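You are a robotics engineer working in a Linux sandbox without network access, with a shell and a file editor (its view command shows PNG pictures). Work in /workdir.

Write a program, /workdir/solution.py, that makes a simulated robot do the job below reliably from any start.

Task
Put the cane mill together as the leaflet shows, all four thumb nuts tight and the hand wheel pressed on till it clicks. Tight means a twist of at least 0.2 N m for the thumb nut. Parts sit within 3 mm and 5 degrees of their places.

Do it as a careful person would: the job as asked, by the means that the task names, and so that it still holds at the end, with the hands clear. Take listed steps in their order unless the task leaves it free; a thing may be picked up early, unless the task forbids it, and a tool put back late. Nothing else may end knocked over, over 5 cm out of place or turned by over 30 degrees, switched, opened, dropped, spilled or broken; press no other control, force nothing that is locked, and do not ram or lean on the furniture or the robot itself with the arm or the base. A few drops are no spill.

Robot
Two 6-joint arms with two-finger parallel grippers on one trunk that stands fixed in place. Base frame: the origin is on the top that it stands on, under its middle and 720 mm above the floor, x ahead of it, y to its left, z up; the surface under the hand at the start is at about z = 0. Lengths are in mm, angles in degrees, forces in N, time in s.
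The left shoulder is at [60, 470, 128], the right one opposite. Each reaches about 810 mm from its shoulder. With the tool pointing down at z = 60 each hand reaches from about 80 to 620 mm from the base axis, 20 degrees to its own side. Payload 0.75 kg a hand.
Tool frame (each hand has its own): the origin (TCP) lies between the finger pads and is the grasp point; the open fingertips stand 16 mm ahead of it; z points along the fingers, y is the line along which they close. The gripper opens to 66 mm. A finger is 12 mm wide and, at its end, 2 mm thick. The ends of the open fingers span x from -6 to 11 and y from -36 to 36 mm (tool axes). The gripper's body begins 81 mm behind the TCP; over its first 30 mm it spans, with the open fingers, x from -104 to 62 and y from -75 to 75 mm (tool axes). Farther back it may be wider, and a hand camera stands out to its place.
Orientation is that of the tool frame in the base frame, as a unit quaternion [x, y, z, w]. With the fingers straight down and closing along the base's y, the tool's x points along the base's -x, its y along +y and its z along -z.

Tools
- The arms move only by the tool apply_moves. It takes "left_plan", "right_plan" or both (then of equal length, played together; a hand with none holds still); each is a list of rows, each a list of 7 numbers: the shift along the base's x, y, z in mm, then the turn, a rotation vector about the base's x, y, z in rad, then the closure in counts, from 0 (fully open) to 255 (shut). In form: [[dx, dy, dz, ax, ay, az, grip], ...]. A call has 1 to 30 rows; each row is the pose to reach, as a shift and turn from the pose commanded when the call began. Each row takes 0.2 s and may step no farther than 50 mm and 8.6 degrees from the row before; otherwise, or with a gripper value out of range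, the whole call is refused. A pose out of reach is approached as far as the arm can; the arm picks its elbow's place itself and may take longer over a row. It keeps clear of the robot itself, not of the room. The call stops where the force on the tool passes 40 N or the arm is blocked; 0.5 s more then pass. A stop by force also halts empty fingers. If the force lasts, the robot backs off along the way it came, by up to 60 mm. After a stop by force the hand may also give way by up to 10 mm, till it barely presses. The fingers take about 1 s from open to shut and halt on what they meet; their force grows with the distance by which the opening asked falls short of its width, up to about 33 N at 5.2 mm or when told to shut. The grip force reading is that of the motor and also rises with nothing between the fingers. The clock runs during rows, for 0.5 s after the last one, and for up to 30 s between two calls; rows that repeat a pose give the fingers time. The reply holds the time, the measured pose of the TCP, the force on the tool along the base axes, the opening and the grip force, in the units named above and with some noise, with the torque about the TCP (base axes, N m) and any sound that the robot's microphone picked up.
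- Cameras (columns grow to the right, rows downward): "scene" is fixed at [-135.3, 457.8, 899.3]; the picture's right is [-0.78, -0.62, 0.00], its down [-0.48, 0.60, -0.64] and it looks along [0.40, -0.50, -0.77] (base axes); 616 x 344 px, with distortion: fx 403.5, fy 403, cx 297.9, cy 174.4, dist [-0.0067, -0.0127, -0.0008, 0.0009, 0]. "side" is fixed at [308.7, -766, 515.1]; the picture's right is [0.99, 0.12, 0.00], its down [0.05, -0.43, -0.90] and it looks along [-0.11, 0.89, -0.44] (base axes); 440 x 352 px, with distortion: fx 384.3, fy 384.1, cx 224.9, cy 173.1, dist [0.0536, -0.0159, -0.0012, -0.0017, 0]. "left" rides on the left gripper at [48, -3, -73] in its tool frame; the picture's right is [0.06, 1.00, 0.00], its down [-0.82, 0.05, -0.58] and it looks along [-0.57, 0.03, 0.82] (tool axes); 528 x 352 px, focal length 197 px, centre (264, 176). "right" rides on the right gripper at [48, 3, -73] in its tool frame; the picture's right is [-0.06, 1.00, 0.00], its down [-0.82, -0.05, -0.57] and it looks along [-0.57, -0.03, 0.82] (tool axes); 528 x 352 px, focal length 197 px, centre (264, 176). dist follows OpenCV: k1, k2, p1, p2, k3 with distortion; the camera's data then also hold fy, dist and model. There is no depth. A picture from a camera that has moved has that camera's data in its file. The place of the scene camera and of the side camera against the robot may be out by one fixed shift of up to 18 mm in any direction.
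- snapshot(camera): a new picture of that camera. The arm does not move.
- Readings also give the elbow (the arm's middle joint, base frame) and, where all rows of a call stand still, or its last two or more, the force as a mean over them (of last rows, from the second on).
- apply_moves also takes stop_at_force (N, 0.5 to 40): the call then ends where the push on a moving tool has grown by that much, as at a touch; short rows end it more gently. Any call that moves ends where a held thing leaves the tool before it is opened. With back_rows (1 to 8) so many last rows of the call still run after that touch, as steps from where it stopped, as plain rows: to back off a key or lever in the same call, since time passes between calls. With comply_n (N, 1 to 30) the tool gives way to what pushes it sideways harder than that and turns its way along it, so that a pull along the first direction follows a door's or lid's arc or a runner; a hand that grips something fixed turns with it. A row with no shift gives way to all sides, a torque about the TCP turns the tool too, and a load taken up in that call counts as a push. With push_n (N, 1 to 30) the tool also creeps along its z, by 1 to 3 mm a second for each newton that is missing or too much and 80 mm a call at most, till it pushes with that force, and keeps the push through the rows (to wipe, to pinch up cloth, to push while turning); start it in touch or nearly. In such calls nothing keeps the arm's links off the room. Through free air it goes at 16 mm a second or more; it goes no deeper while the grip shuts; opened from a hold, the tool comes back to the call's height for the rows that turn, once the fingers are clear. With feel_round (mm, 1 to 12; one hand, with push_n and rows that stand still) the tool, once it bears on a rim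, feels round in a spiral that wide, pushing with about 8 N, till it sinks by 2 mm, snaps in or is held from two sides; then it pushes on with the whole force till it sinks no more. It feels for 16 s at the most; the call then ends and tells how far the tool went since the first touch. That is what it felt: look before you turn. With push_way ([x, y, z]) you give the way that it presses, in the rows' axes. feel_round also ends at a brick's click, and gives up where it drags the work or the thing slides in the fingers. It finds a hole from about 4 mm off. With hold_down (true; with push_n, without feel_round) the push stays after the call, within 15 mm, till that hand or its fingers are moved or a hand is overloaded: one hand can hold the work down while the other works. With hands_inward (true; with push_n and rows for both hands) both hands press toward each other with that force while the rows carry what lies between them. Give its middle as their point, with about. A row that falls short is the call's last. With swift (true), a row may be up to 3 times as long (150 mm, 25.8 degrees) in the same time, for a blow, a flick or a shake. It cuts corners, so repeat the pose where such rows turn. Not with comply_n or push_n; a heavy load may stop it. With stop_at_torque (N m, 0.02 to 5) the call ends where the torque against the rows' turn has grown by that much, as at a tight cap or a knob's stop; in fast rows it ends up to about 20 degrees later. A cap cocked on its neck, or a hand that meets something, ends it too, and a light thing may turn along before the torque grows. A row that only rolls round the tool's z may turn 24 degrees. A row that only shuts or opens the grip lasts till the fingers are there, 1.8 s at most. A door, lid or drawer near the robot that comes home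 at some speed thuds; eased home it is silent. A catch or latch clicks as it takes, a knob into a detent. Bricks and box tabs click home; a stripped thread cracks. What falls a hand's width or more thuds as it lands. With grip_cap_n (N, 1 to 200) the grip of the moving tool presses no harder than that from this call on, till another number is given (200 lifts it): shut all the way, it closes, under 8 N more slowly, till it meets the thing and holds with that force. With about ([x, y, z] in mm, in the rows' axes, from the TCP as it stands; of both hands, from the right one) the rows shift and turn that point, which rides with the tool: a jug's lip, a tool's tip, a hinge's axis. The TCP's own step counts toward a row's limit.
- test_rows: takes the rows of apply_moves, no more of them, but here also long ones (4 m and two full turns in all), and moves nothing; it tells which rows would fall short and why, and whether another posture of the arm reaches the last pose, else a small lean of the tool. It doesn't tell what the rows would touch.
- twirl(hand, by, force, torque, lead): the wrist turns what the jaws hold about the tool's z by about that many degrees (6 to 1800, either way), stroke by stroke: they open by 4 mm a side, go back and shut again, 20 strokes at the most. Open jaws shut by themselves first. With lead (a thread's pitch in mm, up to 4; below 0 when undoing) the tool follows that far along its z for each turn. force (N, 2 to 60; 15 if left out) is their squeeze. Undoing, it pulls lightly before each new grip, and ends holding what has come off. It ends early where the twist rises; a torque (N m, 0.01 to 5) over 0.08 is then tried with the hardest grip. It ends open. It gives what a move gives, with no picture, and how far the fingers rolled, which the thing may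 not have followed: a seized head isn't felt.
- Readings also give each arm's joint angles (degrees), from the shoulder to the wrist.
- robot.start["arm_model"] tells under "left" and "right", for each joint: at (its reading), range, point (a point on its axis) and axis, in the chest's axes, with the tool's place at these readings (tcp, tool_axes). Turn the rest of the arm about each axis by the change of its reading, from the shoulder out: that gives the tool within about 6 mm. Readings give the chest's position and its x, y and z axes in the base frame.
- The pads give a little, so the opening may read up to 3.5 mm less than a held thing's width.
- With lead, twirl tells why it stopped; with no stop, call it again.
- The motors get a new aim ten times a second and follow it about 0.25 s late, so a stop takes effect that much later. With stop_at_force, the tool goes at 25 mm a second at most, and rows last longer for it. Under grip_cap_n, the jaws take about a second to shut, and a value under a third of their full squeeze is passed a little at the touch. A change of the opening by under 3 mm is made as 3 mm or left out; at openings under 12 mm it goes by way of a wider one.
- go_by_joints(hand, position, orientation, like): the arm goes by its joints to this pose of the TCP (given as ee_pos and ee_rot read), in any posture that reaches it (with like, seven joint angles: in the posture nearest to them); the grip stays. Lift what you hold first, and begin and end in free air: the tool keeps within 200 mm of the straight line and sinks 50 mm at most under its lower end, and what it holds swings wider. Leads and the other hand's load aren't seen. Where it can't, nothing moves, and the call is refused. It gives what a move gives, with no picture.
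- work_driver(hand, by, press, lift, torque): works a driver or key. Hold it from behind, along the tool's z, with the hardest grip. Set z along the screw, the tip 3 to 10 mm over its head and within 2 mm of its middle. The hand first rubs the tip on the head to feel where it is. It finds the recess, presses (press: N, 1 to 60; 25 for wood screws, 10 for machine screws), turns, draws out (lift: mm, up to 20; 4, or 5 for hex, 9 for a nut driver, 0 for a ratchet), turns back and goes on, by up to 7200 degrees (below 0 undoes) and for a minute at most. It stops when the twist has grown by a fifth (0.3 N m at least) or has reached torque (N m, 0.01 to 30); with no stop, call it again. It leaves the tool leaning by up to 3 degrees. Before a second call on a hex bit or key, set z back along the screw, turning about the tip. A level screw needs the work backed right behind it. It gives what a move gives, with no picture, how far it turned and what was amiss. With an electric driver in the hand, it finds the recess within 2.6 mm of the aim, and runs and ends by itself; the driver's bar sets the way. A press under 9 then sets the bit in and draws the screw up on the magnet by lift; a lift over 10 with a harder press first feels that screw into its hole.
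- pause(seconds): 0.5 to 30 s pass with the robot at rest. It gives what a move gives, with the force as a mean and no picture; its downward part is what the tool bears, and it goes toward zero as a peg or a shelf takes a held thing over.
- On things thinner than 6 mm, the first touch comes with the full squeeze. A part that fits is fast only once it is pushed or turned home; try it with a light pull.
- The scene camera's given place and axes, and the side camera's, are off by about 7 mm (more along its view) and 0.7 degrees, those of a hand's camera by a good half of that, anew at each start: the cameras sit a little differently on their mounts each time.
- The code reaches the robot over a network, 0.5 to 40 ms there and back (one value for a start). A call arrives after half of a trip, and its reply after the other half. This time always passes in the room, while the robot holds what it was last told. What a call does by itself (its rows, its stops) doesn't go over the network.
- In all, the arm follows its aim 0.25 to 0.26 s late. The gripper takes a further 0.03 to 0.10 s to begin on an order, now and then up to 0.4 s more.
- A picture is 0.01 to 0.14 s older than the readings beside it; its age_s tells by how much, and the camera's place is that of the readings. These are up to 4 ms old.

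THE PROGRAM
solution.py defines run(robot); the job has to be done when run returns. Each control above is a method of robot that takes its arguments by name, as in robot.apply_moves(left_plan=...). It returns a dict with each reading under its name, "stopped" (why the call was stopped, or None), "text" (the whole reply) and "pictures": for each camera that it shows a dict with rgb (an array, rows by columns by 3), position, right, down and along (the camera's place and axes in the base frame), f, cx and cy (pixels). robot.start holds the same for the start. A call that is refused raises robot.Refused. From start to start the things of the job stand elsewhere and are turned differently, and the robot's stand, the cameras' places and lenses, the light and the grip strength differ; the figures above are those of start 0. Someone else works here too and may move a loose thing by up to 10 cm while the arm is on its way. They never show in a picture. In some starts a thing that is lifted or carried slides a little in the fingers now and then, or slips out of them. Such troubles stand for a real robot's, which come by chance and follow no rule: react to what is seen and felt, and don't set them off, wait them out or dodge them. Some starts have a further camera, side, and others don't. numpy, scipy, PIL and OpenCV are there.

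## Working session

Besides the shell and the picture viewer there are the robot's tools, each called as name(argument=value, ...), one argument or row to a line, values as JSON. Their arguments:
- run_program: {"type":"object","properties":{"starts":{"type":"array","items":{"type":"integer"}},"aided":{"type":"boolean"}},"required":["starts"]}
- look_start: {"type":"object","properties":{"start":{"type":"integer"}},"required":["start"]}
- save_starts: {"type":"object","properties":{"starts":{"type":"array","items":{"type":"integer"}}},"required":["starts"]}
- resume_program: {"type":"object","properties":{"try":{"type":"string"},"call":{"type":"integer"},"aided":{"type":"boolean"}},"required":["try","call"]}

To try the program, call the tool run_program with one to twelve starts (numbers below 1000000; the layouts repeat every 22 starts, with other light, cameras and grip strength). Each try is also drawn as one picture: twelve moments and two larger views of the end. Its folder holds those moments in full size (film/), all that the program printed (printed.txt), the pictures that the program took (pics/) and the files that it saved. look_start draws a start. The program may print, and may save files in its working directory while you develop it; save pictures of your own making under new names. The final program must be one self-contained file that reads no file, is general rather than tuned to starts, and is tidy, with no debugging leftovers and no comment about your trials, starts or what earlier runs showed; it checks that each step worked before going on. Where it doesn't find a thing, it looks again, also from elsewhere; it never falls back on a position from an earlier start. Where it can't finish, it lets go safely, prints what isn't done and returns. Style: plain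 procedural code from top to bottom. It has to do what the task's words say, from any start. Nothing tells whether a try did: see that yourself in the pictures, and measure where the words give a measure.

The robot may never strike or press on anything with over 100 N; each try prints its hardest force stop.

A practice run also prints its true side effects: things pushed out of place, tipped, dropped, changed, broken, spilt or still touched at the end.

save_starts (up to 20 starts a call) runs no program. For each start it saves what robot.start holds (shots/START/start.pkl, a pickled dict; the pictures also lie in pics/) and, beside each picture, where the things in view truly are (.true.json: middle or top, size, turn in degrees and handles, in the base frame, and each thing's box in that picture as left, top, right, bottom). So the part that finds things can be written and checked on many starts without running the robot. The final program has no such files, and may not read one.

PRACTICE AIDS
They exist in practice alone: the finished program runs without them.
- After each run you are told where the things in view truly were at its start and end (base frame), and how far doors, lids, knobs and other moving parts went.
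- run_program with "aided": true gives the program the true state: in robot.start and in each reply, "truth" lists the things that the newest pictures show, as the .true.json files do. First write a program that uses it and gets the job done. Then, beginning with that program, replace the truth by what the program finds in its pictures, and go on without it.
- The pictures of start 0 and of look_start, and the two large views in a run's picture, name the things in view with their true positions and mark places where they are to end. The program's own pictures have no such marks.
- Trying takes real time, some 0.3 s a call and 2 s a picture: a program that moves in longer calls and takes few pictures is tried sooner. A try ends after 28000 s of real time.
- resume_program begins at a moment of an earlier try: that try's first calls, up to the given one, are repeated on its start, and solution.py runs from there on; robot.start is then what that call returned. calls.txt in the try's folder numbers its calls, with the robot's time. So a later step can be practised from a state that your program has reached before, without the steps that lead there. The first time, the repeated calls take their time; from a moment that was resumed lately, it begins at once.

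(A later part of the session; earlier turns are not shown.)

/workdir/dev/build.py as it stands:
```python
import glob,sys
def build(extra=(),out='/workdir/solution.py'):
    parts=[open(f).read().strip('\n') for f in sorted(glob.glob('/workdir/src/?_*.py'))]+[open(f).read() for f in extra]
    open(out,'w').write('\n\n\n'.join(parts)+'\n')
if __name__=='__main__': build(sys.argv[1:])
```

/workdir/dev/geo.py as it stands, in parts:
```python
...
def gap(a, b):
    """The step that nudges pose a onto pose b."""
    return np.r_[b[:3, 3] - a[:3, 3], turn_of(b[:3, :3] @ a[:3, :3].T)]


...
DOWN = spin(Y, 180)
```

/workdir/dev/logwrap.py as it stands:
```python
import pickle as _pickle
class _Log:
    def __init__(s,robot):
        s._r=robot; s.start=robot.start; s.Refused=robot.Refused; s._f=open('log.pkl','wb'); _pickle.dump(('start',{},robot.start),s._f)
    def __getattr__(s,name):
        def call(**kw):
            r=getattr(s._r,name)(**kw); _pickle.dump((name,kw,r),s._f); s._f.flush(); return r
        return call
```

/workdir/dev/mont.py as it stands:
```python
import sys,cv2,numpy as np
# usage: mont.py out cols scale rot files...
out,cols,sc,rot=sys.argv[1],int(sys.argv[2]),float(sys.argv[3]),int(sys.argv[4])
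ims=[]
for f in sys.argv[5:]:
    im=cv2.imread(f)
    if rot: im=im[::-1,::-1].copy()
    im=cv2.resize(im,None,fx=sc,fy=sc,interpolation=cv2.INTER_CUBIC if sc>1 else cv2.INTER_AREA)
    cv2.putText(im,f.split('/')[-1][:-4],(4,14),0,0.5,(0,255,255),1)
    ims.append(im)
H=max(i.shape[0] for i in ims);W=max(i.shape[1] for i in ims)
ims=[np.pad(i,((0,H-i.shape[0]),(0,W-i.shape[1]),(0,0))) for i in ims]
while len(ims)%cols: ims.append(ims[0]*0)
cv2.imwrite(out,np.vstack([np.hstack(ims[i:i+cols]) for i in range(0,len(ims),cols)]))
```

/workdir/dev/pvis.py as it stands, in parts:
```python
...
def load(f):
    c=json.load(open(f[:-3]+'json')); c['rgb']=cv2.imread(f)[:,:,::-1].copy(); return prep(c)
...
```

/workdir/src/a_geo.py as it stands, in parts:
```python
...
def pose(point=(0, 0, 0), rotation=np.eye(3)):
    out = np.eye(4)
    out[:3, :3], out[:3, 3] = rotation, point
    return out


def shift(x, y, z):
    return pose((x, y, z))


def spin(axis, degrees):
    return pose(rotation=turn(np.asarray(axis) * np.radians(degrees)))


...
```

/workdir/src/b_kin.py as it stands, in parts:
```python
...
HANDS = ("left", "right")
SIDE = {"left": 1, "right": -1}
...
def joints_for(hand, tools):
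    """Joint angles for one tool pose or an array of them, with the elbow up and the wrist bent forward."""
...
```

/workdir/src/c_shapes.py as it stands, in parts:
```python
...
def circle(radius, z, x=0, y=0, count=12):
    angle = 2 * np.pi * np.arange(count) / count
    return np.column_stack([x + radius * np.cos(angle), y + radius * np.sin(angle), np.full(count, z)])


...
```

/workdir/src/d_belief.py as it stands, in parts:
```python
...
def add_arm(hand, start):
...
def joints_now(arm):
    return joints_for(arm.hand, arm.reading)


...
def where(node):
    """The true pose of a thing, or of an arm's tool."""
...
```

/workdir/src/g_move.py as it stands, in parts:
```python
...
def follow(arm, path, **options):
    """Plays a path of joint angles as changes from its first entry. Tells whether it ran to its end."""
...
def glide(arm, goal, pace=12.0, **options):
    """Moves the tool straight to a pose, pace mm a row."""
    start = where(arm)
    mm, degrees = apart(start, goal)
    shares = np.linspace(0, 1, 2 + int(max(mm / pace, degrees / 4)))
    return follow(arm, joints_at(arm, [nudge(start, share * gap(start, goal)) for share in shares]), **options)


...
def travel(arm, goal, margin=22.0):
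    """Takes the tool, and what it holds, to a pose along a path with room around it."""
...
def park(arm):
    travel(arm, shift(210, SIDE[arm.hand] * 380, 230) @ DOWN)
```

View /workdir/start0/pics/000_scene.png

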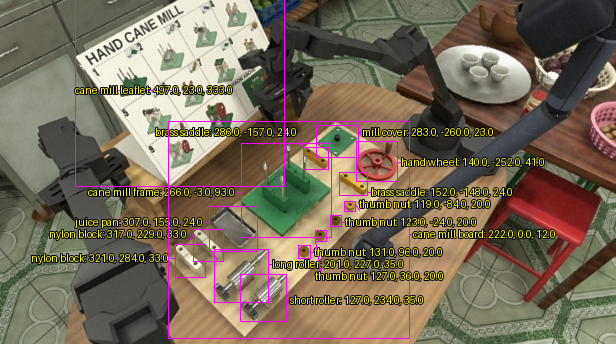

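```bash
cd /workdir && ls runs/011_start0 runs/011_start0/* | head -50; cat shots/0/pics/000_scene.true.json | head -c 3000; ls runs/004_start0/pics runs/005_start0/pics
```

```text
runs/011_start0/calls.txt
runs/011_start0/film.png
runs/011_start0/log.pkl
runs/011_start0/printed.txt
runs/011_start0/solution.py

runs/011_start0:
calls.txt
film
film.png
log.pkl
pics
printed.txt
solution.py

runs/011_start0/film:
00_0s.png
01_5s.png
02_10s.png
03_16s.png
04_21s.png
05_30s.png
06_41s.png
07_46s.png
08_51s.png
09_60s.png
10_66s.png
11_66s.png

runs/011_start0/pics:
000_left.json
000_left.png
000_right.json
000_right.png
000_scene.json
000_scene.png
000_side.json
000_side.png
005_left.json
005_left.png
008_left.json
008_left.png
011_left.json
011_left.png
014_left.json
014_left.png
016_left.json
016_left.png
020_left.json
020_left.png
{"time_s": 0.0, "things": [{"name": "cane mill frame", "centre": [266.0, -3.0, 93.0], "size": [190.0, 150.0, 161.0], "yaw": -94.0, "tilt": 0, "foot_top_z": [12.0, 173.0], "box": [241, 143, 331, 237]}, {"name": "short roller", "centre": [127.0, 234.0, 35.0], "size": [40.0, 40.0, 115.0], "yaw": -4.0, "tilt": 90, "foot_top_z": [14.0, 56.0], "box": [240, 274, 286, 321]}, {"name": "long roller", "centre": [201.0, 227.0, 35.0], "size": [40.0, 40.0, 143.0], "yaw": -4.0, "tilt": 90, "foot_top_z": [15.0, 55.0], "box": [214, 249, 268, 302]}, {"name": "juice pan", "centre": [307.0, 155.0, 24.0], "size": [60.0, 116.0, 24.0], "yaw": -94.0, "tilt": 0, "foot_top_z": [12.0, 36.0], "box": [209, 206, 257, 251]}, {"name": "nylon block", "centre": [321.0, 284.0, 33.0], "size": [16.0, 80.0, 42.0], "yaw": -94.0, "tilt": 0, "foot_top_z": [12.0, 54.0], "box": [175, 244, 205, 277]}, {"name": "brass saddle", "centre": [286.0, -157.0, 24.0], "size": [16.0, 80.0, 24.0], "yaw":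 -94.0, "tilt": 0, "foot_top_z": [12.0, 36.0], "box": [303, 147, 328, 169]}, {"name": "nylon block", "centre": [317.0, 229.0, 33.0], "size": [16.0, 80.0, 42.0], "yaw": -94.0, "tilt": 0, "foot_top_z": [12.0, 54.0], "box": [193, 229, 223, 261]}, {"name": "brass saddle", "centre": [152.0, -148.0, 24.0], "size": [16.0, 80.0, 24.0], "yaw": -94.0, "tilt": 0, "foot_top_z": [12.0, 36.0], "box": [339, 172, 367, 195]}, {"name": "mill cover", "centre": [283.0, -260.0, 23.0], "size": [99.0, 80.0, 22.0], "yaw": -94.0, "tilt": 0, "foot_top_z": [12.0, 34.0], "box": [316, 125, 358, 157]}, {"name": "thumb nut", "centre": [131.0, 96.0, 20.0], "size": [27.0, 27.0, 16.0], "yaw": -94.0, "tilt": 0, "foot_top_z": [12.0, 28.0], "box": [298, 245, 310, 258]}, {"name": "thumb nut", "centre": [127.0, 36.0, 20.0], "size": [27.0, 27.0, 16.0], "yaw": -94.0, "tilt": 0, "foot_top_z": [12.0, 28.0], "box": [315, 230, 326, 241]}, {"name": "thumb nut", "centre": [123.0, -24.0, 20.0], "size": [27.0, 27.0, 16.0], "yaw": -94.0, "tilt": 0, "foot_top_z": [12.0, 28.0], "box": [330, 215, 341, 226]}, {"name": "thumb nut", "centre": [119.0, -84.0, 20.0], "size": [27.0, 27.0, 16.0], "yaw": -94.0, "tilt": 0, "foot_top_z": [12.0, 28.0], "box": [344, 201, 355, 211]}, {"name": "hand wheel", "centre": [140.0, -252.0, 41.0], "size": [115.0, 112.0, 58.0], "yaw": -94.0, "tilt": 0, "foot_top_z": [12.0, 70.0], "box": [356, 141, 397, 181]}, {"name": "cane mill leaflet", "centre": [497.0, 23.0, 333.0], "size": [420.0, 193.0, 265.0], "yaw": -88.0, "tilt": 0, "foot_top_z": [200.0, 465.0], "box": [75, -8, 284, 186]}, {"name": "cane mill board", "centre": [222.0, 0.0, 12.0], "size": [640.0, 270.0, 23.0], "yaw": -94.0, "tilt": 0, "foot_top_z": [0.0, 23.0], "box": [168, 121, 409, 338]}]}runs/004_start0/pics:
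000_left.json
000_left.png
000_right.json
000_right.png
000_scene.json
000_scene.png
000_side.json
000_side.png
006_left.json
006_left.png
008_left.json
008_left.png
010_left.json
010_left.png
013_left.json
013_left.png
015_left.json
015_left.png
017_left.json
017_left.png
023_right.json
023_right.png
026_right.json
026_right.png
028_right.json
028_right.png
030_right.json
030_right.png
032_right.json
032_right.png
035_right.json
035_right.png
041_left.json
041_left.png
045_left.json
045_left.png
048_left.json
048_left.png
051_left.json
051_left.png
055_left.json
055_left.png
060_right.json
060_right.png
063_right.json
063_right.png
066_right.json
066_right.png
070_right.json
070_right.png

runs/005_start0/pics:
000_left.json
000_left.png
000_right.json
000_right.png
000_scene.json
000_scene.png
000_side.json
000_side.png
009_left.json
009_left.png
011_left.json
011_left.png
014_left.json
014_left.png
016_left.json
016_left.png
018_left.json
018_left.png
023_left.json
023_left.png
027_right.json
027_right.png
029_right.json
029_right.png
031_right.json
031_right.png
034_right.json
034_right.png
036_right.json
036_right.png
038_right.json
038_right.png
041_right.json
041_right.png
043_right.json
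043_right.png
```

```bash
cd /workdir && rm -f /tmp/m.png; python3 dev/mont.py /tmp/m.png 3 1 1 $(ls runs/011_start0/pics/*_left.png | tail -6) $(ls runs/011_start0/pics/*_right.png | tail -6); cat runs/011_start0/calls.txt | head -12; python3 - <<'E'
import pickle
f=open('/workdir/runs/011_start0/log.pkl','rb')
for i in range(3):
    n,kw,r=pickle.load(f)
    if i==1: print(r['text']); print(r.keys())
E
```

```text
1 2.0 s apply_moves
2 5.1 s apply_moves
3 7.8 s apply_moves
4 7.8 s snapshot
5 10.4 s apply_moves
6 10.4 s snapshot
7 15.6 s apply_moves
8 15.6 s snapshot
9 20.7 s apply_moves
10 20.7 s snapshot
11 24.4 s apply_moves
12 24.4 s snapshot
clock: 2.0
left_ee_pos: [241.8, 356.4, 254.2]
left_ee_rot: [0.0, 1.0, 0.0, 0.001]
left_wrist_force: [3.4, -0.1, 2.9]
left_moment: [0.0, 0.11, -0.09]
left_gripper_width: 65.9
left_finger_force: 0.2
left_joint angles: [32.1, -27.2, 0.0, 111.1, -0.1, 96.0, 32.1]
left_elbow: [-11.0, 515.0, 422.0]
right_ee_pos: [241.7, -28.4, 262.4]
right_ee_rot: [-0.002, 1.0, -0.006, -0.001]
right_wrist_force: [6.1, 14.1, 6.6]
right_moment: [-0.02, 0.02, 0.13]
right_gripper_width: 65.9
right_finger_force: 0.1
right_joint angles: [67.7, 29.0, 0.0, 41.4, -0.2, 110.3, 67.4]
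right_elbow: [135.0, -287.2, 362.1]
left joints allow a turn about the tool's z of: [200.0, -140.0]
right joints allow a turn about the tool's z of: [100.0, -240.0]
chest position: [-0.0, -0.1, 128.1]
chest axes: [[1.0, 0.0, 0.0], [0.0, 1.0, 0.0], [0.0, 0.0, 1.0]]
dict_keys(['stopped', 'text', 'clock', 'left_ee_pos', 'left_ee_rot', 'left_wrist_force', 'left_moment', 'left_gripper_width', 'left_finger_force', 'left_joint angles', 'left_elbow', 'right_ee_pos', 'right_ee_rot', 'right_wrist_force', 'right_moment', 'right_gripper_width', 'right_finger_force', 'right_joint angles', 'right_elbow', "left joints allow a turn about the tool's z of", "right joints allow a turn about the tool's z of", 'chest position', 'chest axes', 'pictures'])
```

View /tmp/m.png

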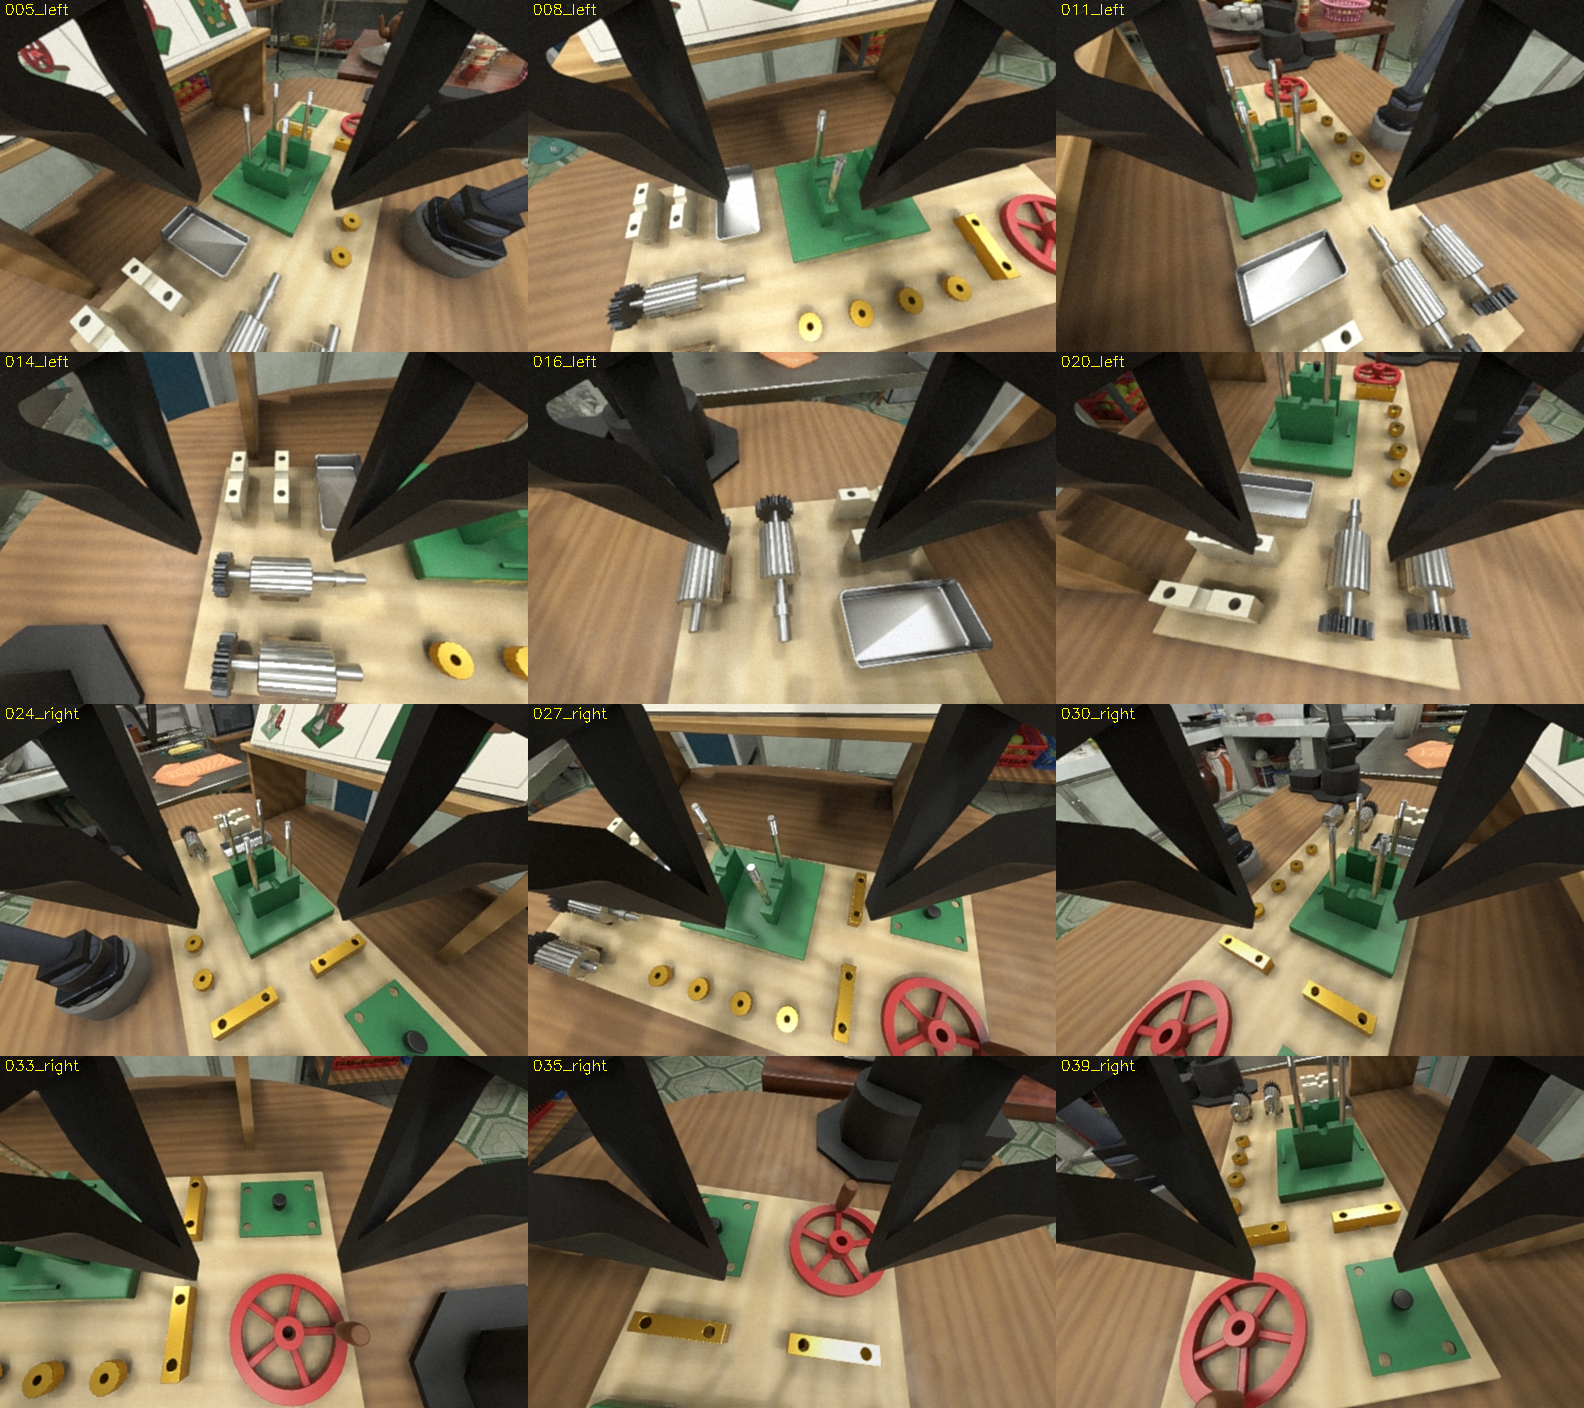

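```bash
cd /workdir && cat > /tmp/x1.py <<'E'
def run(robot):
    world.robot=_Log(robot)
    for h in HANDS: add_arm(h,robot.start)
    rng=np.random.default_rng(1); out=[]
    for arm in world.arms.values():
        T=where(arm); glide(arm,pose([240,T[1,3],max(250,T[2,3])],T[:3,:3]),25)
    for arm in world.arms.values(): park(arm)
    for h in HANDS:
        arm=world.arms[h]
        for G in (shift(260,SIDE[h]*40,240)@spin(Z,-SIDE[h]*30)@DOWN, shift(200,SIDE[h]*240,120)@DOWN):
            travel(arm,G); rec=[]
            for i in range(70):
                q=joints_now(arm)
                if i%5==0: d=rng.choice([-1,1],6); 
                if i%10==5: d=-dprev
                dprev=d
                dq=np.radians(d*np.array([0.3,0.45,0.3,0.3,0.3,0.3])*rng.uniform(0.3,1.7,6))
                follow(arm,[q,q+dq]); rec.append(np.r_[dq,joints_now(arm)-q])
            out.append(np.degrees(rec))
        park(arm)
    np.save('steps.npy',np.array(out))
    print(arm.reply['right_ee_rot'],arm.reply['right_ee_pos'],arm.reply['right_joint angles'])
    import os; print(os.getcwd(), os.path.exists('/workdir/src'), os.cpu_count())
E
python3 dev/build.py dev/logwrap.py /tmp/x1.py
```

```text
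(no output)
```

run_program(
  starts=[0,1],
)

```text
start 0: the program ran to its end; ended at 229 s after 290 calls; force stops 0; side effects: none; picture: runs/012_start0/film.png
truly, at the start (base frame, mm): cane mill frame middle [266.0, -3.0, 93.0], turned -94.0 degrees; short roller middle [127.0, 234.0, 35.0], turned -4.0 degrees; long roller middle [201.0, 227.0, 35.0], turned -4.0 degrees; juice pan middle [307.0, 155.0, 24.0], turned -94.0 degrees; nylon block middle [321.0, 284.0, 33.0], turned -94.0 degrees; brass saddle middle [286.0, -157.0, 24.0], turned -94.0 degrees; nylon block middle [317.0, 229.0, 33.0], turned -94.0 degrees; brass saddle middle [152.0, -148.0, 24.0], turned -94.0 degrees; mill cover middle [283.0, -260.0, 23.0], turned -94.0 degrees; thumb nut middle [131.0, 96.0, 20.0], turned -94.0 degrees; thumb nut middle [127.0, 36.0, 20.0], turned -94.0 degrees; thumb nut middle [123.0, -24.0, 20.0], turned -94.0 degrees; thumb nut middle [119.0, -84.0, 20.0], turned -94.0 degrees; hand wheel middle [140.0, -252.0, 41.0], turned -94.0 degrees; cane mill leaflet middle [497.0, 23.0, 333.0], turned -88.0 degrees; cane mill board middle [222.0, 0.0, 12.0], turned -94.0 degrees
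truly, at the end (base frame, mm): cane mill frame middle [266.0, -3.0, 93.0], turned -94.0 degrees; short roller middle [127.0, 234.0, 35.0], turned -4.0 degrees; long roller middle [201.0, 227.0, 35.0], turned -4.0 degrees; juice pan middle [307.0, 155.0, 24.0], turned -94.0 degrees; nylon block middle [321.0, 284.0, 33.0], turned -94.0 degrees; brass saddle middle [286.0, -157.0, 24.0], turned -94.0 degrees; nylon block middle [317.0, 229.0, 33.0], turned -94.0 degrees; brass saddle middle [152.0, -148.0, 24.0], turned -94.0 degrees; mill cover middle [283.0, -260.0, 23.0], turned -94.0 degrees; thumb nut middle [131.0, 96.0, 20.0], turned -94.0 degrees; thumb nut middle [127.0, 36.0, 20.0], turned -94.0 degrees; thumb nut middle [123.0, -24.0, 20.0], turned -94.0 degrees; thumb nut middle [119.0, -84.0, 20.0], turned -94.0 degrees; hand wheel middle [140.0, -252.0, 41.0], turned -94.0 degrees; cane mill board middle [222.0, 0.0, 12.0], turned -94.0 degrees
[-0.001, 1.0, 0.001, -0.004] [208.2, -380.9, 226.0] [30.6, -35.4, 0.0, 121.8, 0.4, 94.0, 30.5]
/workdir/runs/012_start0 True 2

start 1: the program ran to its end; ended at 235 s after 290 calls; force stops 0; side effects: none; picture: runs/012_start1/film.png
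truly, at the start (base frame, mm): cane mill frame middle [254.0, -5.0, 93.0], turned -88.0 degrees; short roller middle [92.0, 217.0, 35.0], turned 2.0 degrees; long roller middle [166.0, 218.0, 35.0], turned 2.0 degrees; juice pan middle [279.0, 156.0, 24.0], turned -88.0 degrees; nylon block middle [279.0, 286.0, 33.0], turned -88.0 degrees; brass saddle middle [289.0, -156.0, 24.0], turned -88.0 degrees; nylon block middle [281.0, 231.0, 33.0], turned -88.0 degrees; brass saddle middle [154.0, -160.0, 24.0], turned -88.0 degrees; mill cover middle [295.0, -259.0, 23.0], turned -88.0 degrees; thumb nut middle [109.0, 80.0, 20.0], turned -88.0 degrees; thumb nut middle [111.0, 20.0, 20.0], turned -88.0 degrees; thumb nut middle [113.0, -39.0, 20.0], turned -88.0 degrees; thumb nut middle [115.0, -99.0, 20.0], turned -88.0 degrees; hand wheel middle [152.0, -265.0, 41.0], turned -88.0 degrees; cane mill leaflet middle [502.0, -3.0, 333.0], turned -93.0 degrees; cane mill board middle [209.0, -6.0, 12.0], turned -88.0 degrees
truly, at the end (base frame, mm): cane mill frame middle [254.0, -5.0, 93.0], turned -88.0 degrees; short roller middle [92.0, 217.0, 35.0], turned 2.0 degrees; long roller middle [166.0, 218.0, 35.0], turned 2.0 degrees; juice pan middle [279.0, 156.0, 24.0], turned -88.0 degrees; nylon block middle [279.0, 286.0, 33.0], turned -88.0 degrees; brass saddle middle [289.0, -156.0, 24.0], turned -88.0 degrees; nylon block middle [281.0, 231.0, 33.0], turned -88.0 degrees; brass saddle middle [154.0, -160.0, 24.0], turned -88.0 degrees; mill cover middle [295.0, -259.0, 23.0], turned -88.0 degrees; thumb nut middle [109.0, 80.0, 20.0], turned -88.0 degrees; thumb nut middle [111.0, 20.0, 20.0], turned -88.0 degrees; thumb nut middle [113.0, -39.0,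 20.0], turned -88.0 degrees; thumb nut middle [115.0, -99.0, 20.0], turned -88.0 degrees; hand wheel middle [152.0, -265.0, 41.0], turned -88.0 degrees; cane mill board middle [209.0, -6.0, 12.0], turned -88.0 degrees
[0.0, 1.0, 0.004, -0.003] [207.0, -378.3, 228.5] [31.3, -35.4, 0.0, 121.4, 0.6, 94.3, 31.2]
/workdir/runs/012_start1 True 2
```

```bash
cd /workdir && cat > /tmp/a1.py <<'E'
import numpy as np,cv2
np.set_printoptions(precision=2,suppress=True,linewidth=170)
ims=[]
for s in (0,1):
    D=np.load(f'runs/012_start{s}/steps.npy')
    for d in D:
        row=[]
        res=[]
        for j in range(6):
            c=np.r_[0,np.cumsum(d[:,j])]; m=np.r_[0,np.cumsum(d[:,6+j])]
            # fit play model
            best=None
            for h in np.arange(0,1.3,0.02):
                for s0 in (-1,0,1):
                    x=0;lag=s0*h;e=[]
                    for k in range(len(d)):
                        l=lag+d[k,j]; mv=l-np.clip(l,-h,h); e.append(d[k,6+j]-mv); lag=np.clip(l-d[k,6+j],-h,h)
                    r=np.sqrt(np.mean(np.square(e)))
                    if best is None or r<best[0]: best=(r,h)
            res.append(best)
            im=np.full((130,260,3),255,'u1'); lag=c-m; 
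            xs=(m-m.min())/(np.ptp(m)+1e-6)*240+10; ys=65-(lag-(lag.max()+lag.min())/2)*60
            cv2.polylines(im,[np.c_[xs,ys].astype('i4')],False,(200,200,200))
            for x,y in zip(xs,ys): cv2.circle(im,(int(x),int(y)),2,(0,0,200),-1)
            cv2.rectangle(im,(0,0),(259,129),(0,0,0)); row.append(im)
        ims.append(np.hstack(row)); print(s,np.array(res)[:,1],np.array(res)[:,0])
cv2.imwrite('/tmp/m.png',np.vstack(ims))
E
rm -f /tmp/m.png; python3 /tmp/a1.py
```

```text
0 [0.38 0.84 0.12 0.26 0.14 0.14] [0.13 0.22 0.27 0.16 0.28 0.19]
0 [0.5  0.42 0.5  0.1  0.12 0.48] [0.18 0.2  0.15 0.19 0.19 0.25]
0 [0.32 0.82 0.74 0.12 0.12 0.38] [0.14 0.15 0.31 0.18 0.22 0.17]
0 [0.36 0.46 0.5  0.24 0.1  0.4 ] [0.14 0.16 0.12 0.2  0.17 0.2 ]
1 [0.34 0.74 0.3  0.2  0.16 0.32] [0.12 0.17 0.25 0.16 0.27 0.16]
1 [0.44 0.5  0.44 0.18 0.18 0.34] [0.15 0.15 0.12 0.17 0.19 0.27]
1 [0.38 0.78 0.36 0.06 0.12 0.36] [0.13 0.16 0.24 0.2  0.25 0.14]
1 [0.32 0.44 0.34 0.12 0.06 0.3 ] [0.17 0.14 0.12 0.16 0.18 0.24]
```

View /tmp/m.png

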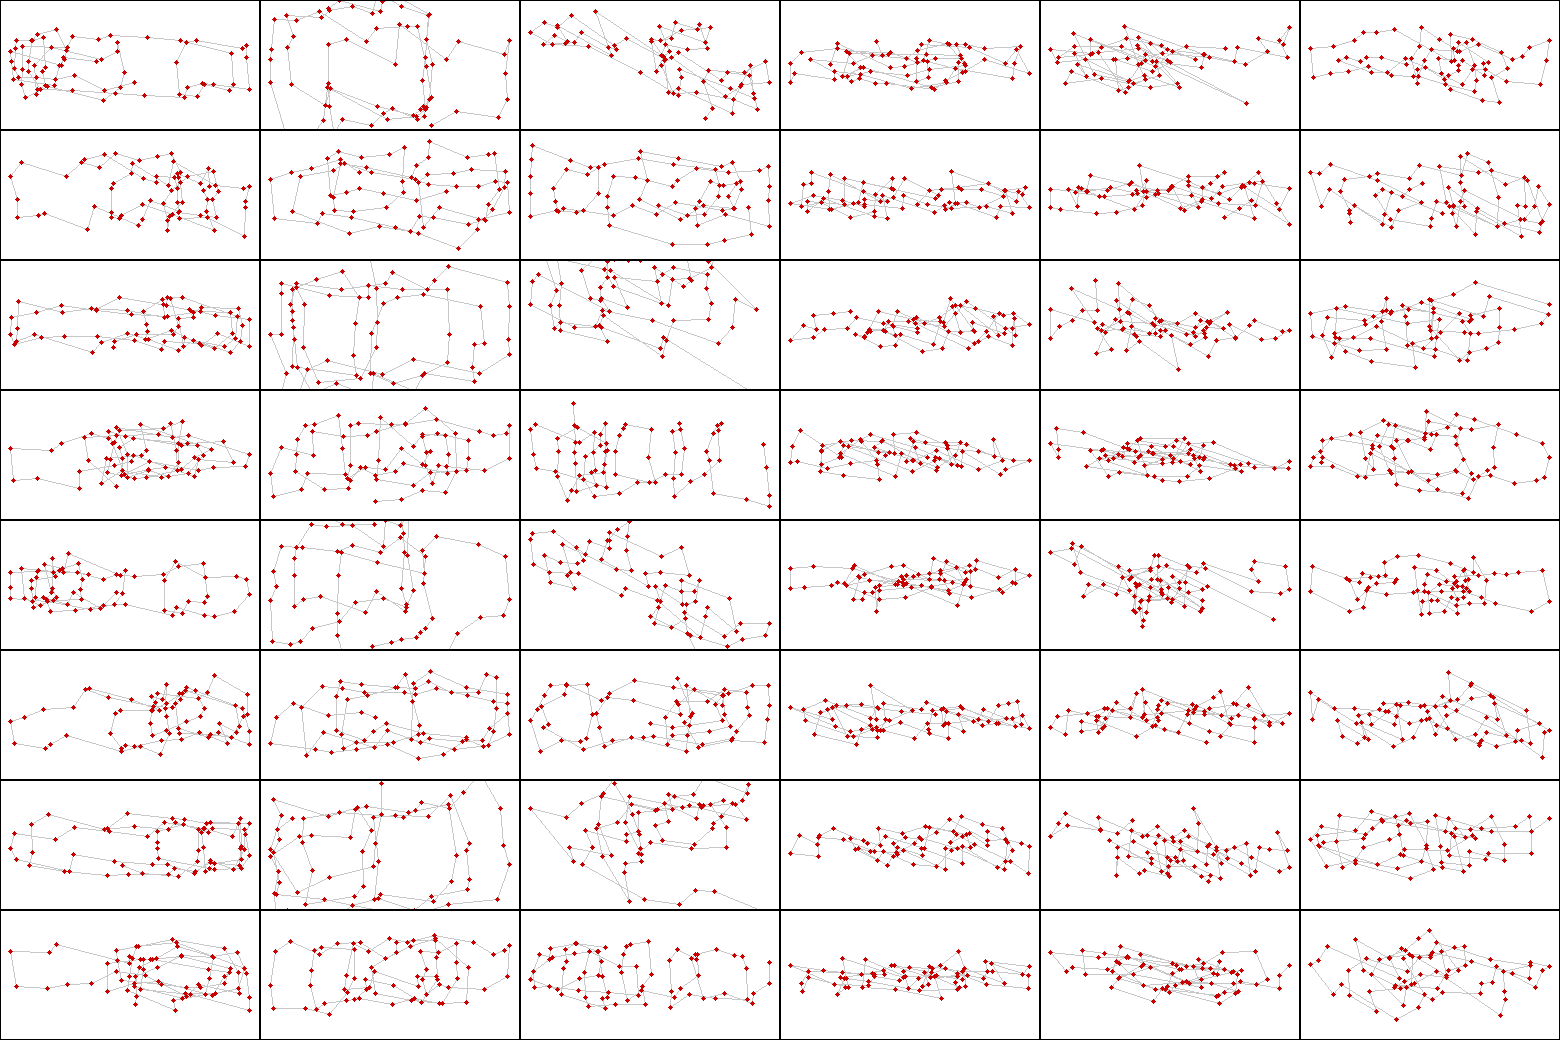

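```bash
cd /workdir && cat > /tmp/x1.py <<'E'
def run(robot):
    world.robot=_Log(robot); np.set_printoptions(precision=2,suppress=True,linewidth=170)
    for h in HANDS: add_arm(h,robot.start)
    rng=np.random.default_rng(1); out=[]
    for arm in world.arms.values():
        T=where(arm); glide(arm,pose([240,T[1,3],max(250,T[2,3])],T[:3,:3]),25)
    for arm in world.arms.values(): park(arm)
    arm=world.arms['left']; G=shift(260,40,240)@spin(Z,-30)@DOWN; travel(arm,G)
    def show(tag): print(tag,gap(G,arm.reading)[:3],np.degrees(joints_now(arm)-joints_for('left',G)),arm.reply['left_wrist_force'])
    show('arr')
    for i in range(3): arm.reply=call('pause',seconds=0.5); show('pause')
    for i in range(4): q=joints_now(arm); follow(arm,[q,q]); show('zero')
    for j,sg in ((4,1),(4,-1),(2,1),(2,-1)):
        for i in range(9):
            q=joints_now(arm); follow(arm,[q,q+np.radians(0.1*sg)*np.eye(6)[j]]); show(f'j{j} {sg}')
    for i in range(16):
        arm.reply=call('apply_moves',left_plan=[[0,0,-1,0,0,0,0]]); show('down')
    for i in range(2): arm.reply=call('pause',seconds=0.5); show('pause')
    park(arm)
E
python3 dev/build.py dev/logwrap.py /tmp/x1.py
```

```text
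(no output)
```

run_program(
  starts=[0],
)

```text
start 0: the program ran to its end; ended at 62 s after 67 calls; force stops 0; side effects: none; picture: runs/013_start0/film.png
truly, at the start (base frame, mm): cane mill frame middle [266.0, -3.0, 93.0], turned -94.0 degrees; short roller middle [127.0, 234.0, 35.0], turned -4.0 degrees; long roller middle [201.0, 227.0, 35.0], turned -4.0 degrees; juice pan middle [307.0, 155.0, 24.0], turned -94.0 degrees; nylon block middle [321.0, 284.0, 33.0], turned -94.0 degrees; brass saddle middle [286.0, -157.0, 24.0], turned -94.0 degrees; nylon block middle [317.0, 229.0, 33.0], turned -94.0 degrees; brass saddle middle [152.0, -148.0, 24.0], turned -94.0 degrees; mill cover middle [283.0, -260.0, 23.0], turned -94.0 degrees; thumb nut middle [131.0, 96.0, 20.0], turned -94.0 degrees; thumb nut middle [127.0, 36.0, 20.0], turned -94.0 degrees; thumb nut middle [123.0, -24.0, 20.0], turned -94.0 degrees; thumb nut middle [119.0, -84.0, 20.0], turned -94.0 degrees; hand wheel middle [140.0, -252.0, 41.0], turned -94.0 degrees; cane mill leaflet middle [497.0, 23.0, 333.0], turned -88.0 degrees; cane mill board middle [222.0, 0.0, 12.0], turned -94.0 degrees
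truly, at the end (base frame, mm): cane mill frame middle [266.0, -3.0, 93.0], turned -94.0 degrees; short roller middle [127.0, 234.0, 35.0], turned -4.0 degrees; long roller middle [201.0, 227.0, 35.0], turned -4.0 degrees; juice pan middle [307.0, 155.0, 24.0], turned -94.0 degrees; nylon block middle [321.0, 284.0, 33.0], turned -94.0 degrees; brass saddle middle [286.0, -157.0, 24.0], turned -94.0 degrees; nylon block middle [317.0, 229.0, 33.0], turned -94.0 degrees; brass saddle middle [152.0, -148.0, 24.0], turned -94.0 degrees; mill cover middle [283.0, -260.0, 23.0], turned -94.0 degrees; thumb nut middle [131.0, 96.0, 20.0], turned -94.0 degrees; thumb nut middle [127.0, 36.0, 20.0], turned -94.0 degrees; thumb nut middle [123.0, -24.0, 20.0], turned -94.0 degrees; thumb nut middle [119.0, -84.0, 20.0], turned -94.0 degrees; hand wheel middle [140.0, -252.0, 41.0], turned -94.0 degrees; cane mill board middle [222.0, 0.0, 12.0], turned -94.0 degrees
-1.51  0.46] [2.2, -5.4, 3.8]
j2 1 [ -0.9   2.2 -10.5] [-0.08 -0.14  2.27  0.23 -0.98  0.34] [-2.9, 4.8, -3.4]
j2 1 [ -0.9   2.2 -10.5] [-0.08 -0.14  2.27  0.23 -0.98  0.34] [-0.5, 2.5, -0.3]
j2 1 [ -0.6   1.5 -10.4] [-0.1  -0.23  2.4   0.26 -1.34  0.33] [2.0, -2.1, 2.6]
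j2 1 [ -0.7   1.3 -11.2] [-0.08 -0.16  2.45  0.17 -1.38  0.33] [2.1, -3.4, 2.5]
j2 -1 [ -0.8   1.3 -11.3] [-0.12 -0.1   2.36  0.24 -1.27  0.41] [1.0, -3.7, 1.8]
j2 -1 [ -0.9   1.6 -11.3] [-0.12 -0.18  2.5   0.24 -1.32  0.42] [0.2, 0.7, 0.4]
j2 -1 [ -1.1   2.5 -10.8] [-0.12 -0.16  2.38  0.31 -0.97  0.43] [-3.1, 7.9, -4.1]
j2 -1 [ -1.1   2.4 -10.4] [-0.06 -0.13  2.25  0.14 -0.89  0.46] [-3.4, 8.1, -3.8]
j2 -1 [-1.4  2.6 -9.5] [-0.08 -0.17  2.14  0.14 -0.74  0.44] [-3.9, 7.3, -4.4]
j2 -1 [-1.4  2.5 -9.4] [-0.08 -0.14  2.07  0.14 -0.7   0.43] [-3.8, 7.0, -4.7]
j2 -1 [-1.3  2.4 -8.5] [-0.12 -0.13  1.87  0.23 -0.59  0.42] [-3.2, 9.0, -4.6]
j2 -1 [-0.4  0.5 -8.4] [-0.11 -0.24  2.03  0.21 -1.37  0.42] [0.6, -1.9, 0.3]
j2 -1 [-0.5  0.5 -8.4] [-0.12 -0.26  2.05  0.21 -1.37  0.41] [1.7, -2.6, 0.6]
down [-0.5  0.5 -8.4] [-0.12 -0.26  2.05  0.21 -1.37  0.41] [-1.1, 1.8, 0.0]
down [-0.3 -0.4 -8.5] [-0.11 -0.1   1.82  0.14 -1.38  0.41] [1.9, -3.5, 2.6]
down [-0.3 -0.1 -9.1] [-0.13 -0.12  1.97  0.21 -1.43  0.41] [3.6, -4.6, 3.2]
down [-0.3 -0.2 -9.8] [-0.09 -0.06  2.02  0.12 -1.45  0.42] [2.4, -5.1, 3.1]
down [ -0.4  -0.2 -11.3] [-0.1  -0.15  2.45  0.12 -1.8   0.41] [2.9, -6.0, 3.6]
down [ -0.2  -0.5 -12.8] [-0.1  -0.13  2.7   0.12 -2.08  0.41] [3.9, -5.9, 3.6]
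down [ -0.1  -0.9 -14.3] [-0.11 -0.09  2.93  0.12 -2.34  0.4 ] [3.2, -4.4, 3.5]
down [ -0.1  -1.1 -15.2] [-0.12 -0.08  3.09  0.12 -2.51  0.39] [3.0, -6.0, 3.4]
down [ -0.1  -0.9 -18.1] [-0.14 -0.17  3.8   0.2  -3.04  0.38] [2.7, -6.0, 3.0]
down [ -0.3  -0.6 -21. ] [-0.1  -0.17  4.36  0.09 -3.37  0.4 ] [4.1, -8.5, 2.8]
down [ -0.2  -0.9 -21.1] [-0.14 -0.16  4.36  0.18 -3.45  0.37] [3.1, -6.8, 2.4]
down [ -0.4  -0.6 -24.3] [-0.17 -0.14  4.96  0.24 -3.82  0.35] [4.7, -9.1, 3.3]
down [ -0.4  -0.5 -24.4] [-0.17 -0.17  5.02  0.24 -3.85  0.36] [3.4, -5.7, 2.4]
down [ -0.2  -1.  -24.7] [-0.11 -0.2   5.12  0.09 -4.1   0.39] [4.9, -8.4, 4.0]
down [ -0.2  -1.6 -25.2] [-0.15 -0.22  5.25  0.11 -4.37  0.36] [4.1, -7.8, 3.2]
down [ -0.4  -1.  -27.8] [-0.19 -0.17  5.67  0.24 -4.51  0.33] [4.4, -9.6, 2.8]
pause [ -0.5  -1.  -27.8] [-0.21 -0.18  5.69  0.24 -4.51  0.32] [4.1, -8.0, 3.1]
pause [ -0.6  -0.9 -27.8] [-0.21 -0.21  5.74  0.24 -4.53  0.31] [4.4, -7.8, 2.5]
```

```bash
cd /workdir && cat runs/013_start0/printed.txt | head -0
```

```text
(no output)
```

```bash
cd /workdir && head -30 runs/013_start0/printed.txt
```

```text
arr [-0.5  2.  -6.9] [ 0.   -0.32  1.87  0.11 -0.89  0.4 ] [-3.5, 9.2, -4.5]
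pause [-0.6  1.7 -6.8] [-0.03 -0.41  1.99  0.12 -1.08  0.48] [-4.2, 8.8, -3.3]
pause [-0.6  1.5 -6.8] [-0.04 -0.36  1.91  0.12 -1.05  0.47] [-2.6, 8.6, -3.4]
pause [-0.7  1.2 -6.9] [ 0.   -0.31  1.86 -0.04 -1.06  0.37] [-1.4, 3.6, -1.9]
zero [-0.7  1.1 -6.9] [-0.   -0.29  1.82 -0.04 -1.04  0.37] [-2.1, 5.2, -1.7]
zero [-0.7  1.1 -6.8] [-0.   -0.28  1.79 -0.04 -1.02  0.37] [-2.7, 4.7, -2.7]
zero [-0.6  1.  -6.8] [-0.03 -0.32  1.84  0.05 -1.11  0.35] [-2.5, 5.4, -2.9]
zero [-0.6  1.  -6.8] [-0.03 -0.32  1.84  0.05 -1.11  0.35] [-1.7, 4.4, -2.0]
j4 1 [-0.6  0.9 -6.8] [-0.04 -0.29  1.8   0.05 -1.1   0.35] [-1.8, 4.5, -1.6]
j4 1 [-0.6  0.7 -6.8] [-0.05 -0.24  1.72  0.05 -1.07  0.34] [0.8, -0.4, 1.0]
j4 1 [-0.6  1.7 -6.9] [-0.06 -0.33  1.88  0.2  -0.97  0.36] [-1.6, 3.6, -0.8]
j4 1 [-0.6  1.9 -7. ] [-0.01 -0.32  1.88  0.11 -0.9   0.39] [-1.4, 6.0, -2.9]
j4 1 [-0.6  1.9 -7. ] [-0.01 -0.32  1.88  0.11 -0.9   0.39] [-2.4, 6.0, -2.5]
j4 1 [-1.5  1.8 -7. ] [-0.11 -0.24  1.76  0.09 -0.7   0.4 ] [-0.2, 2.8, -1.6]
j4 1 [-1.5  1.8 -7. ] [-0.07 -0.17  1.65  0.   -0.58  0.42] [-0.8, 2.6, -1.6]
j4 1 [-1.5  2.8 -7. ] [-0.09 -0.25  1.78  0.15 -0.46  0.32] [-0.8, 2.1, -1.9]
j4 1 [-1.5  2.8 -7. ] [-0.09 -0.25  1.78  0.15 -0.46  0.32] [-1.1, 2.3, -0.8]
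j4 -1 [-1.6  2.8 -7. ] [-0.1  -0.26  1.8   0.15 -0.47  0.31] [-0.8, 1.9, -0.8]
j4 -1 [-1.6  2.8 -7. ] [-0.1  -0.26  1.8   0.15 -0.47  0.31] [-1.1, 2.2, -0.7]
j4 -1 [-1.8  3.2 -6.9] [-0.09 -0.23  1.72  0.14 -0.26  0.32] [-4.3, 9.2, -4.7]
j4 -1 [-1.8  3.1 -6.9] [-0.1  -0.2   1.68  0.14 -0.25  0.42] [-3.7, 9.2, -3.9]
j4 -1 [-1.8  3.  -6.9] [-0.07 -0.26  1.78  0.07 -0.37  0.43] [-3.3, 6.6, -2.6]
j4 -1 [-1.4  2.6 -5.5] [-0.05 -0.19  1.39  0.08 -0.22  0.45] [-4.3, 9.0, -4.7]
j4 -1 [-1.1  1.4 -5.6] [-0.09 -0.17  1.38  0.11 -0.54  0.42] [-2.4, 3.2, -0.5]
j4 -1 [-1.1  1.4 -5.6] [-0.09 -0.17  1.38  0.11 -0.54  0.42] [-3.1, 5.6, -2.6]
j4 -1 [-1.1  1.3 -5.7] [-0.1  -0.15  1.37  0.11 -0.55  0.41] [-2.4, 4.4, -1.2]
j2 1 [-0.7  0.8 -5.5] [-0.06 -0.21  1.41  0.05 -0.79  0.44] [0.4, -0.6, 1.6]
j2 1 [-0.7  0.7 -6.6] [-0.05 -0.09  1.44  0.03 -0.78  0.44] [1.3, -4.0, 2.9]
j2 1 [-0.7  0.7 -6.7] [-0.05 -0.1   1.47  0.03 -0.8   0.44] [0.2, 1.9, -0.1]
j2 1 [-0.5  0.3 -7.1] [-0.06 -0.15  1.63  0.05 -1.07  0.44] [1.7, -3.2, 3.2]
```

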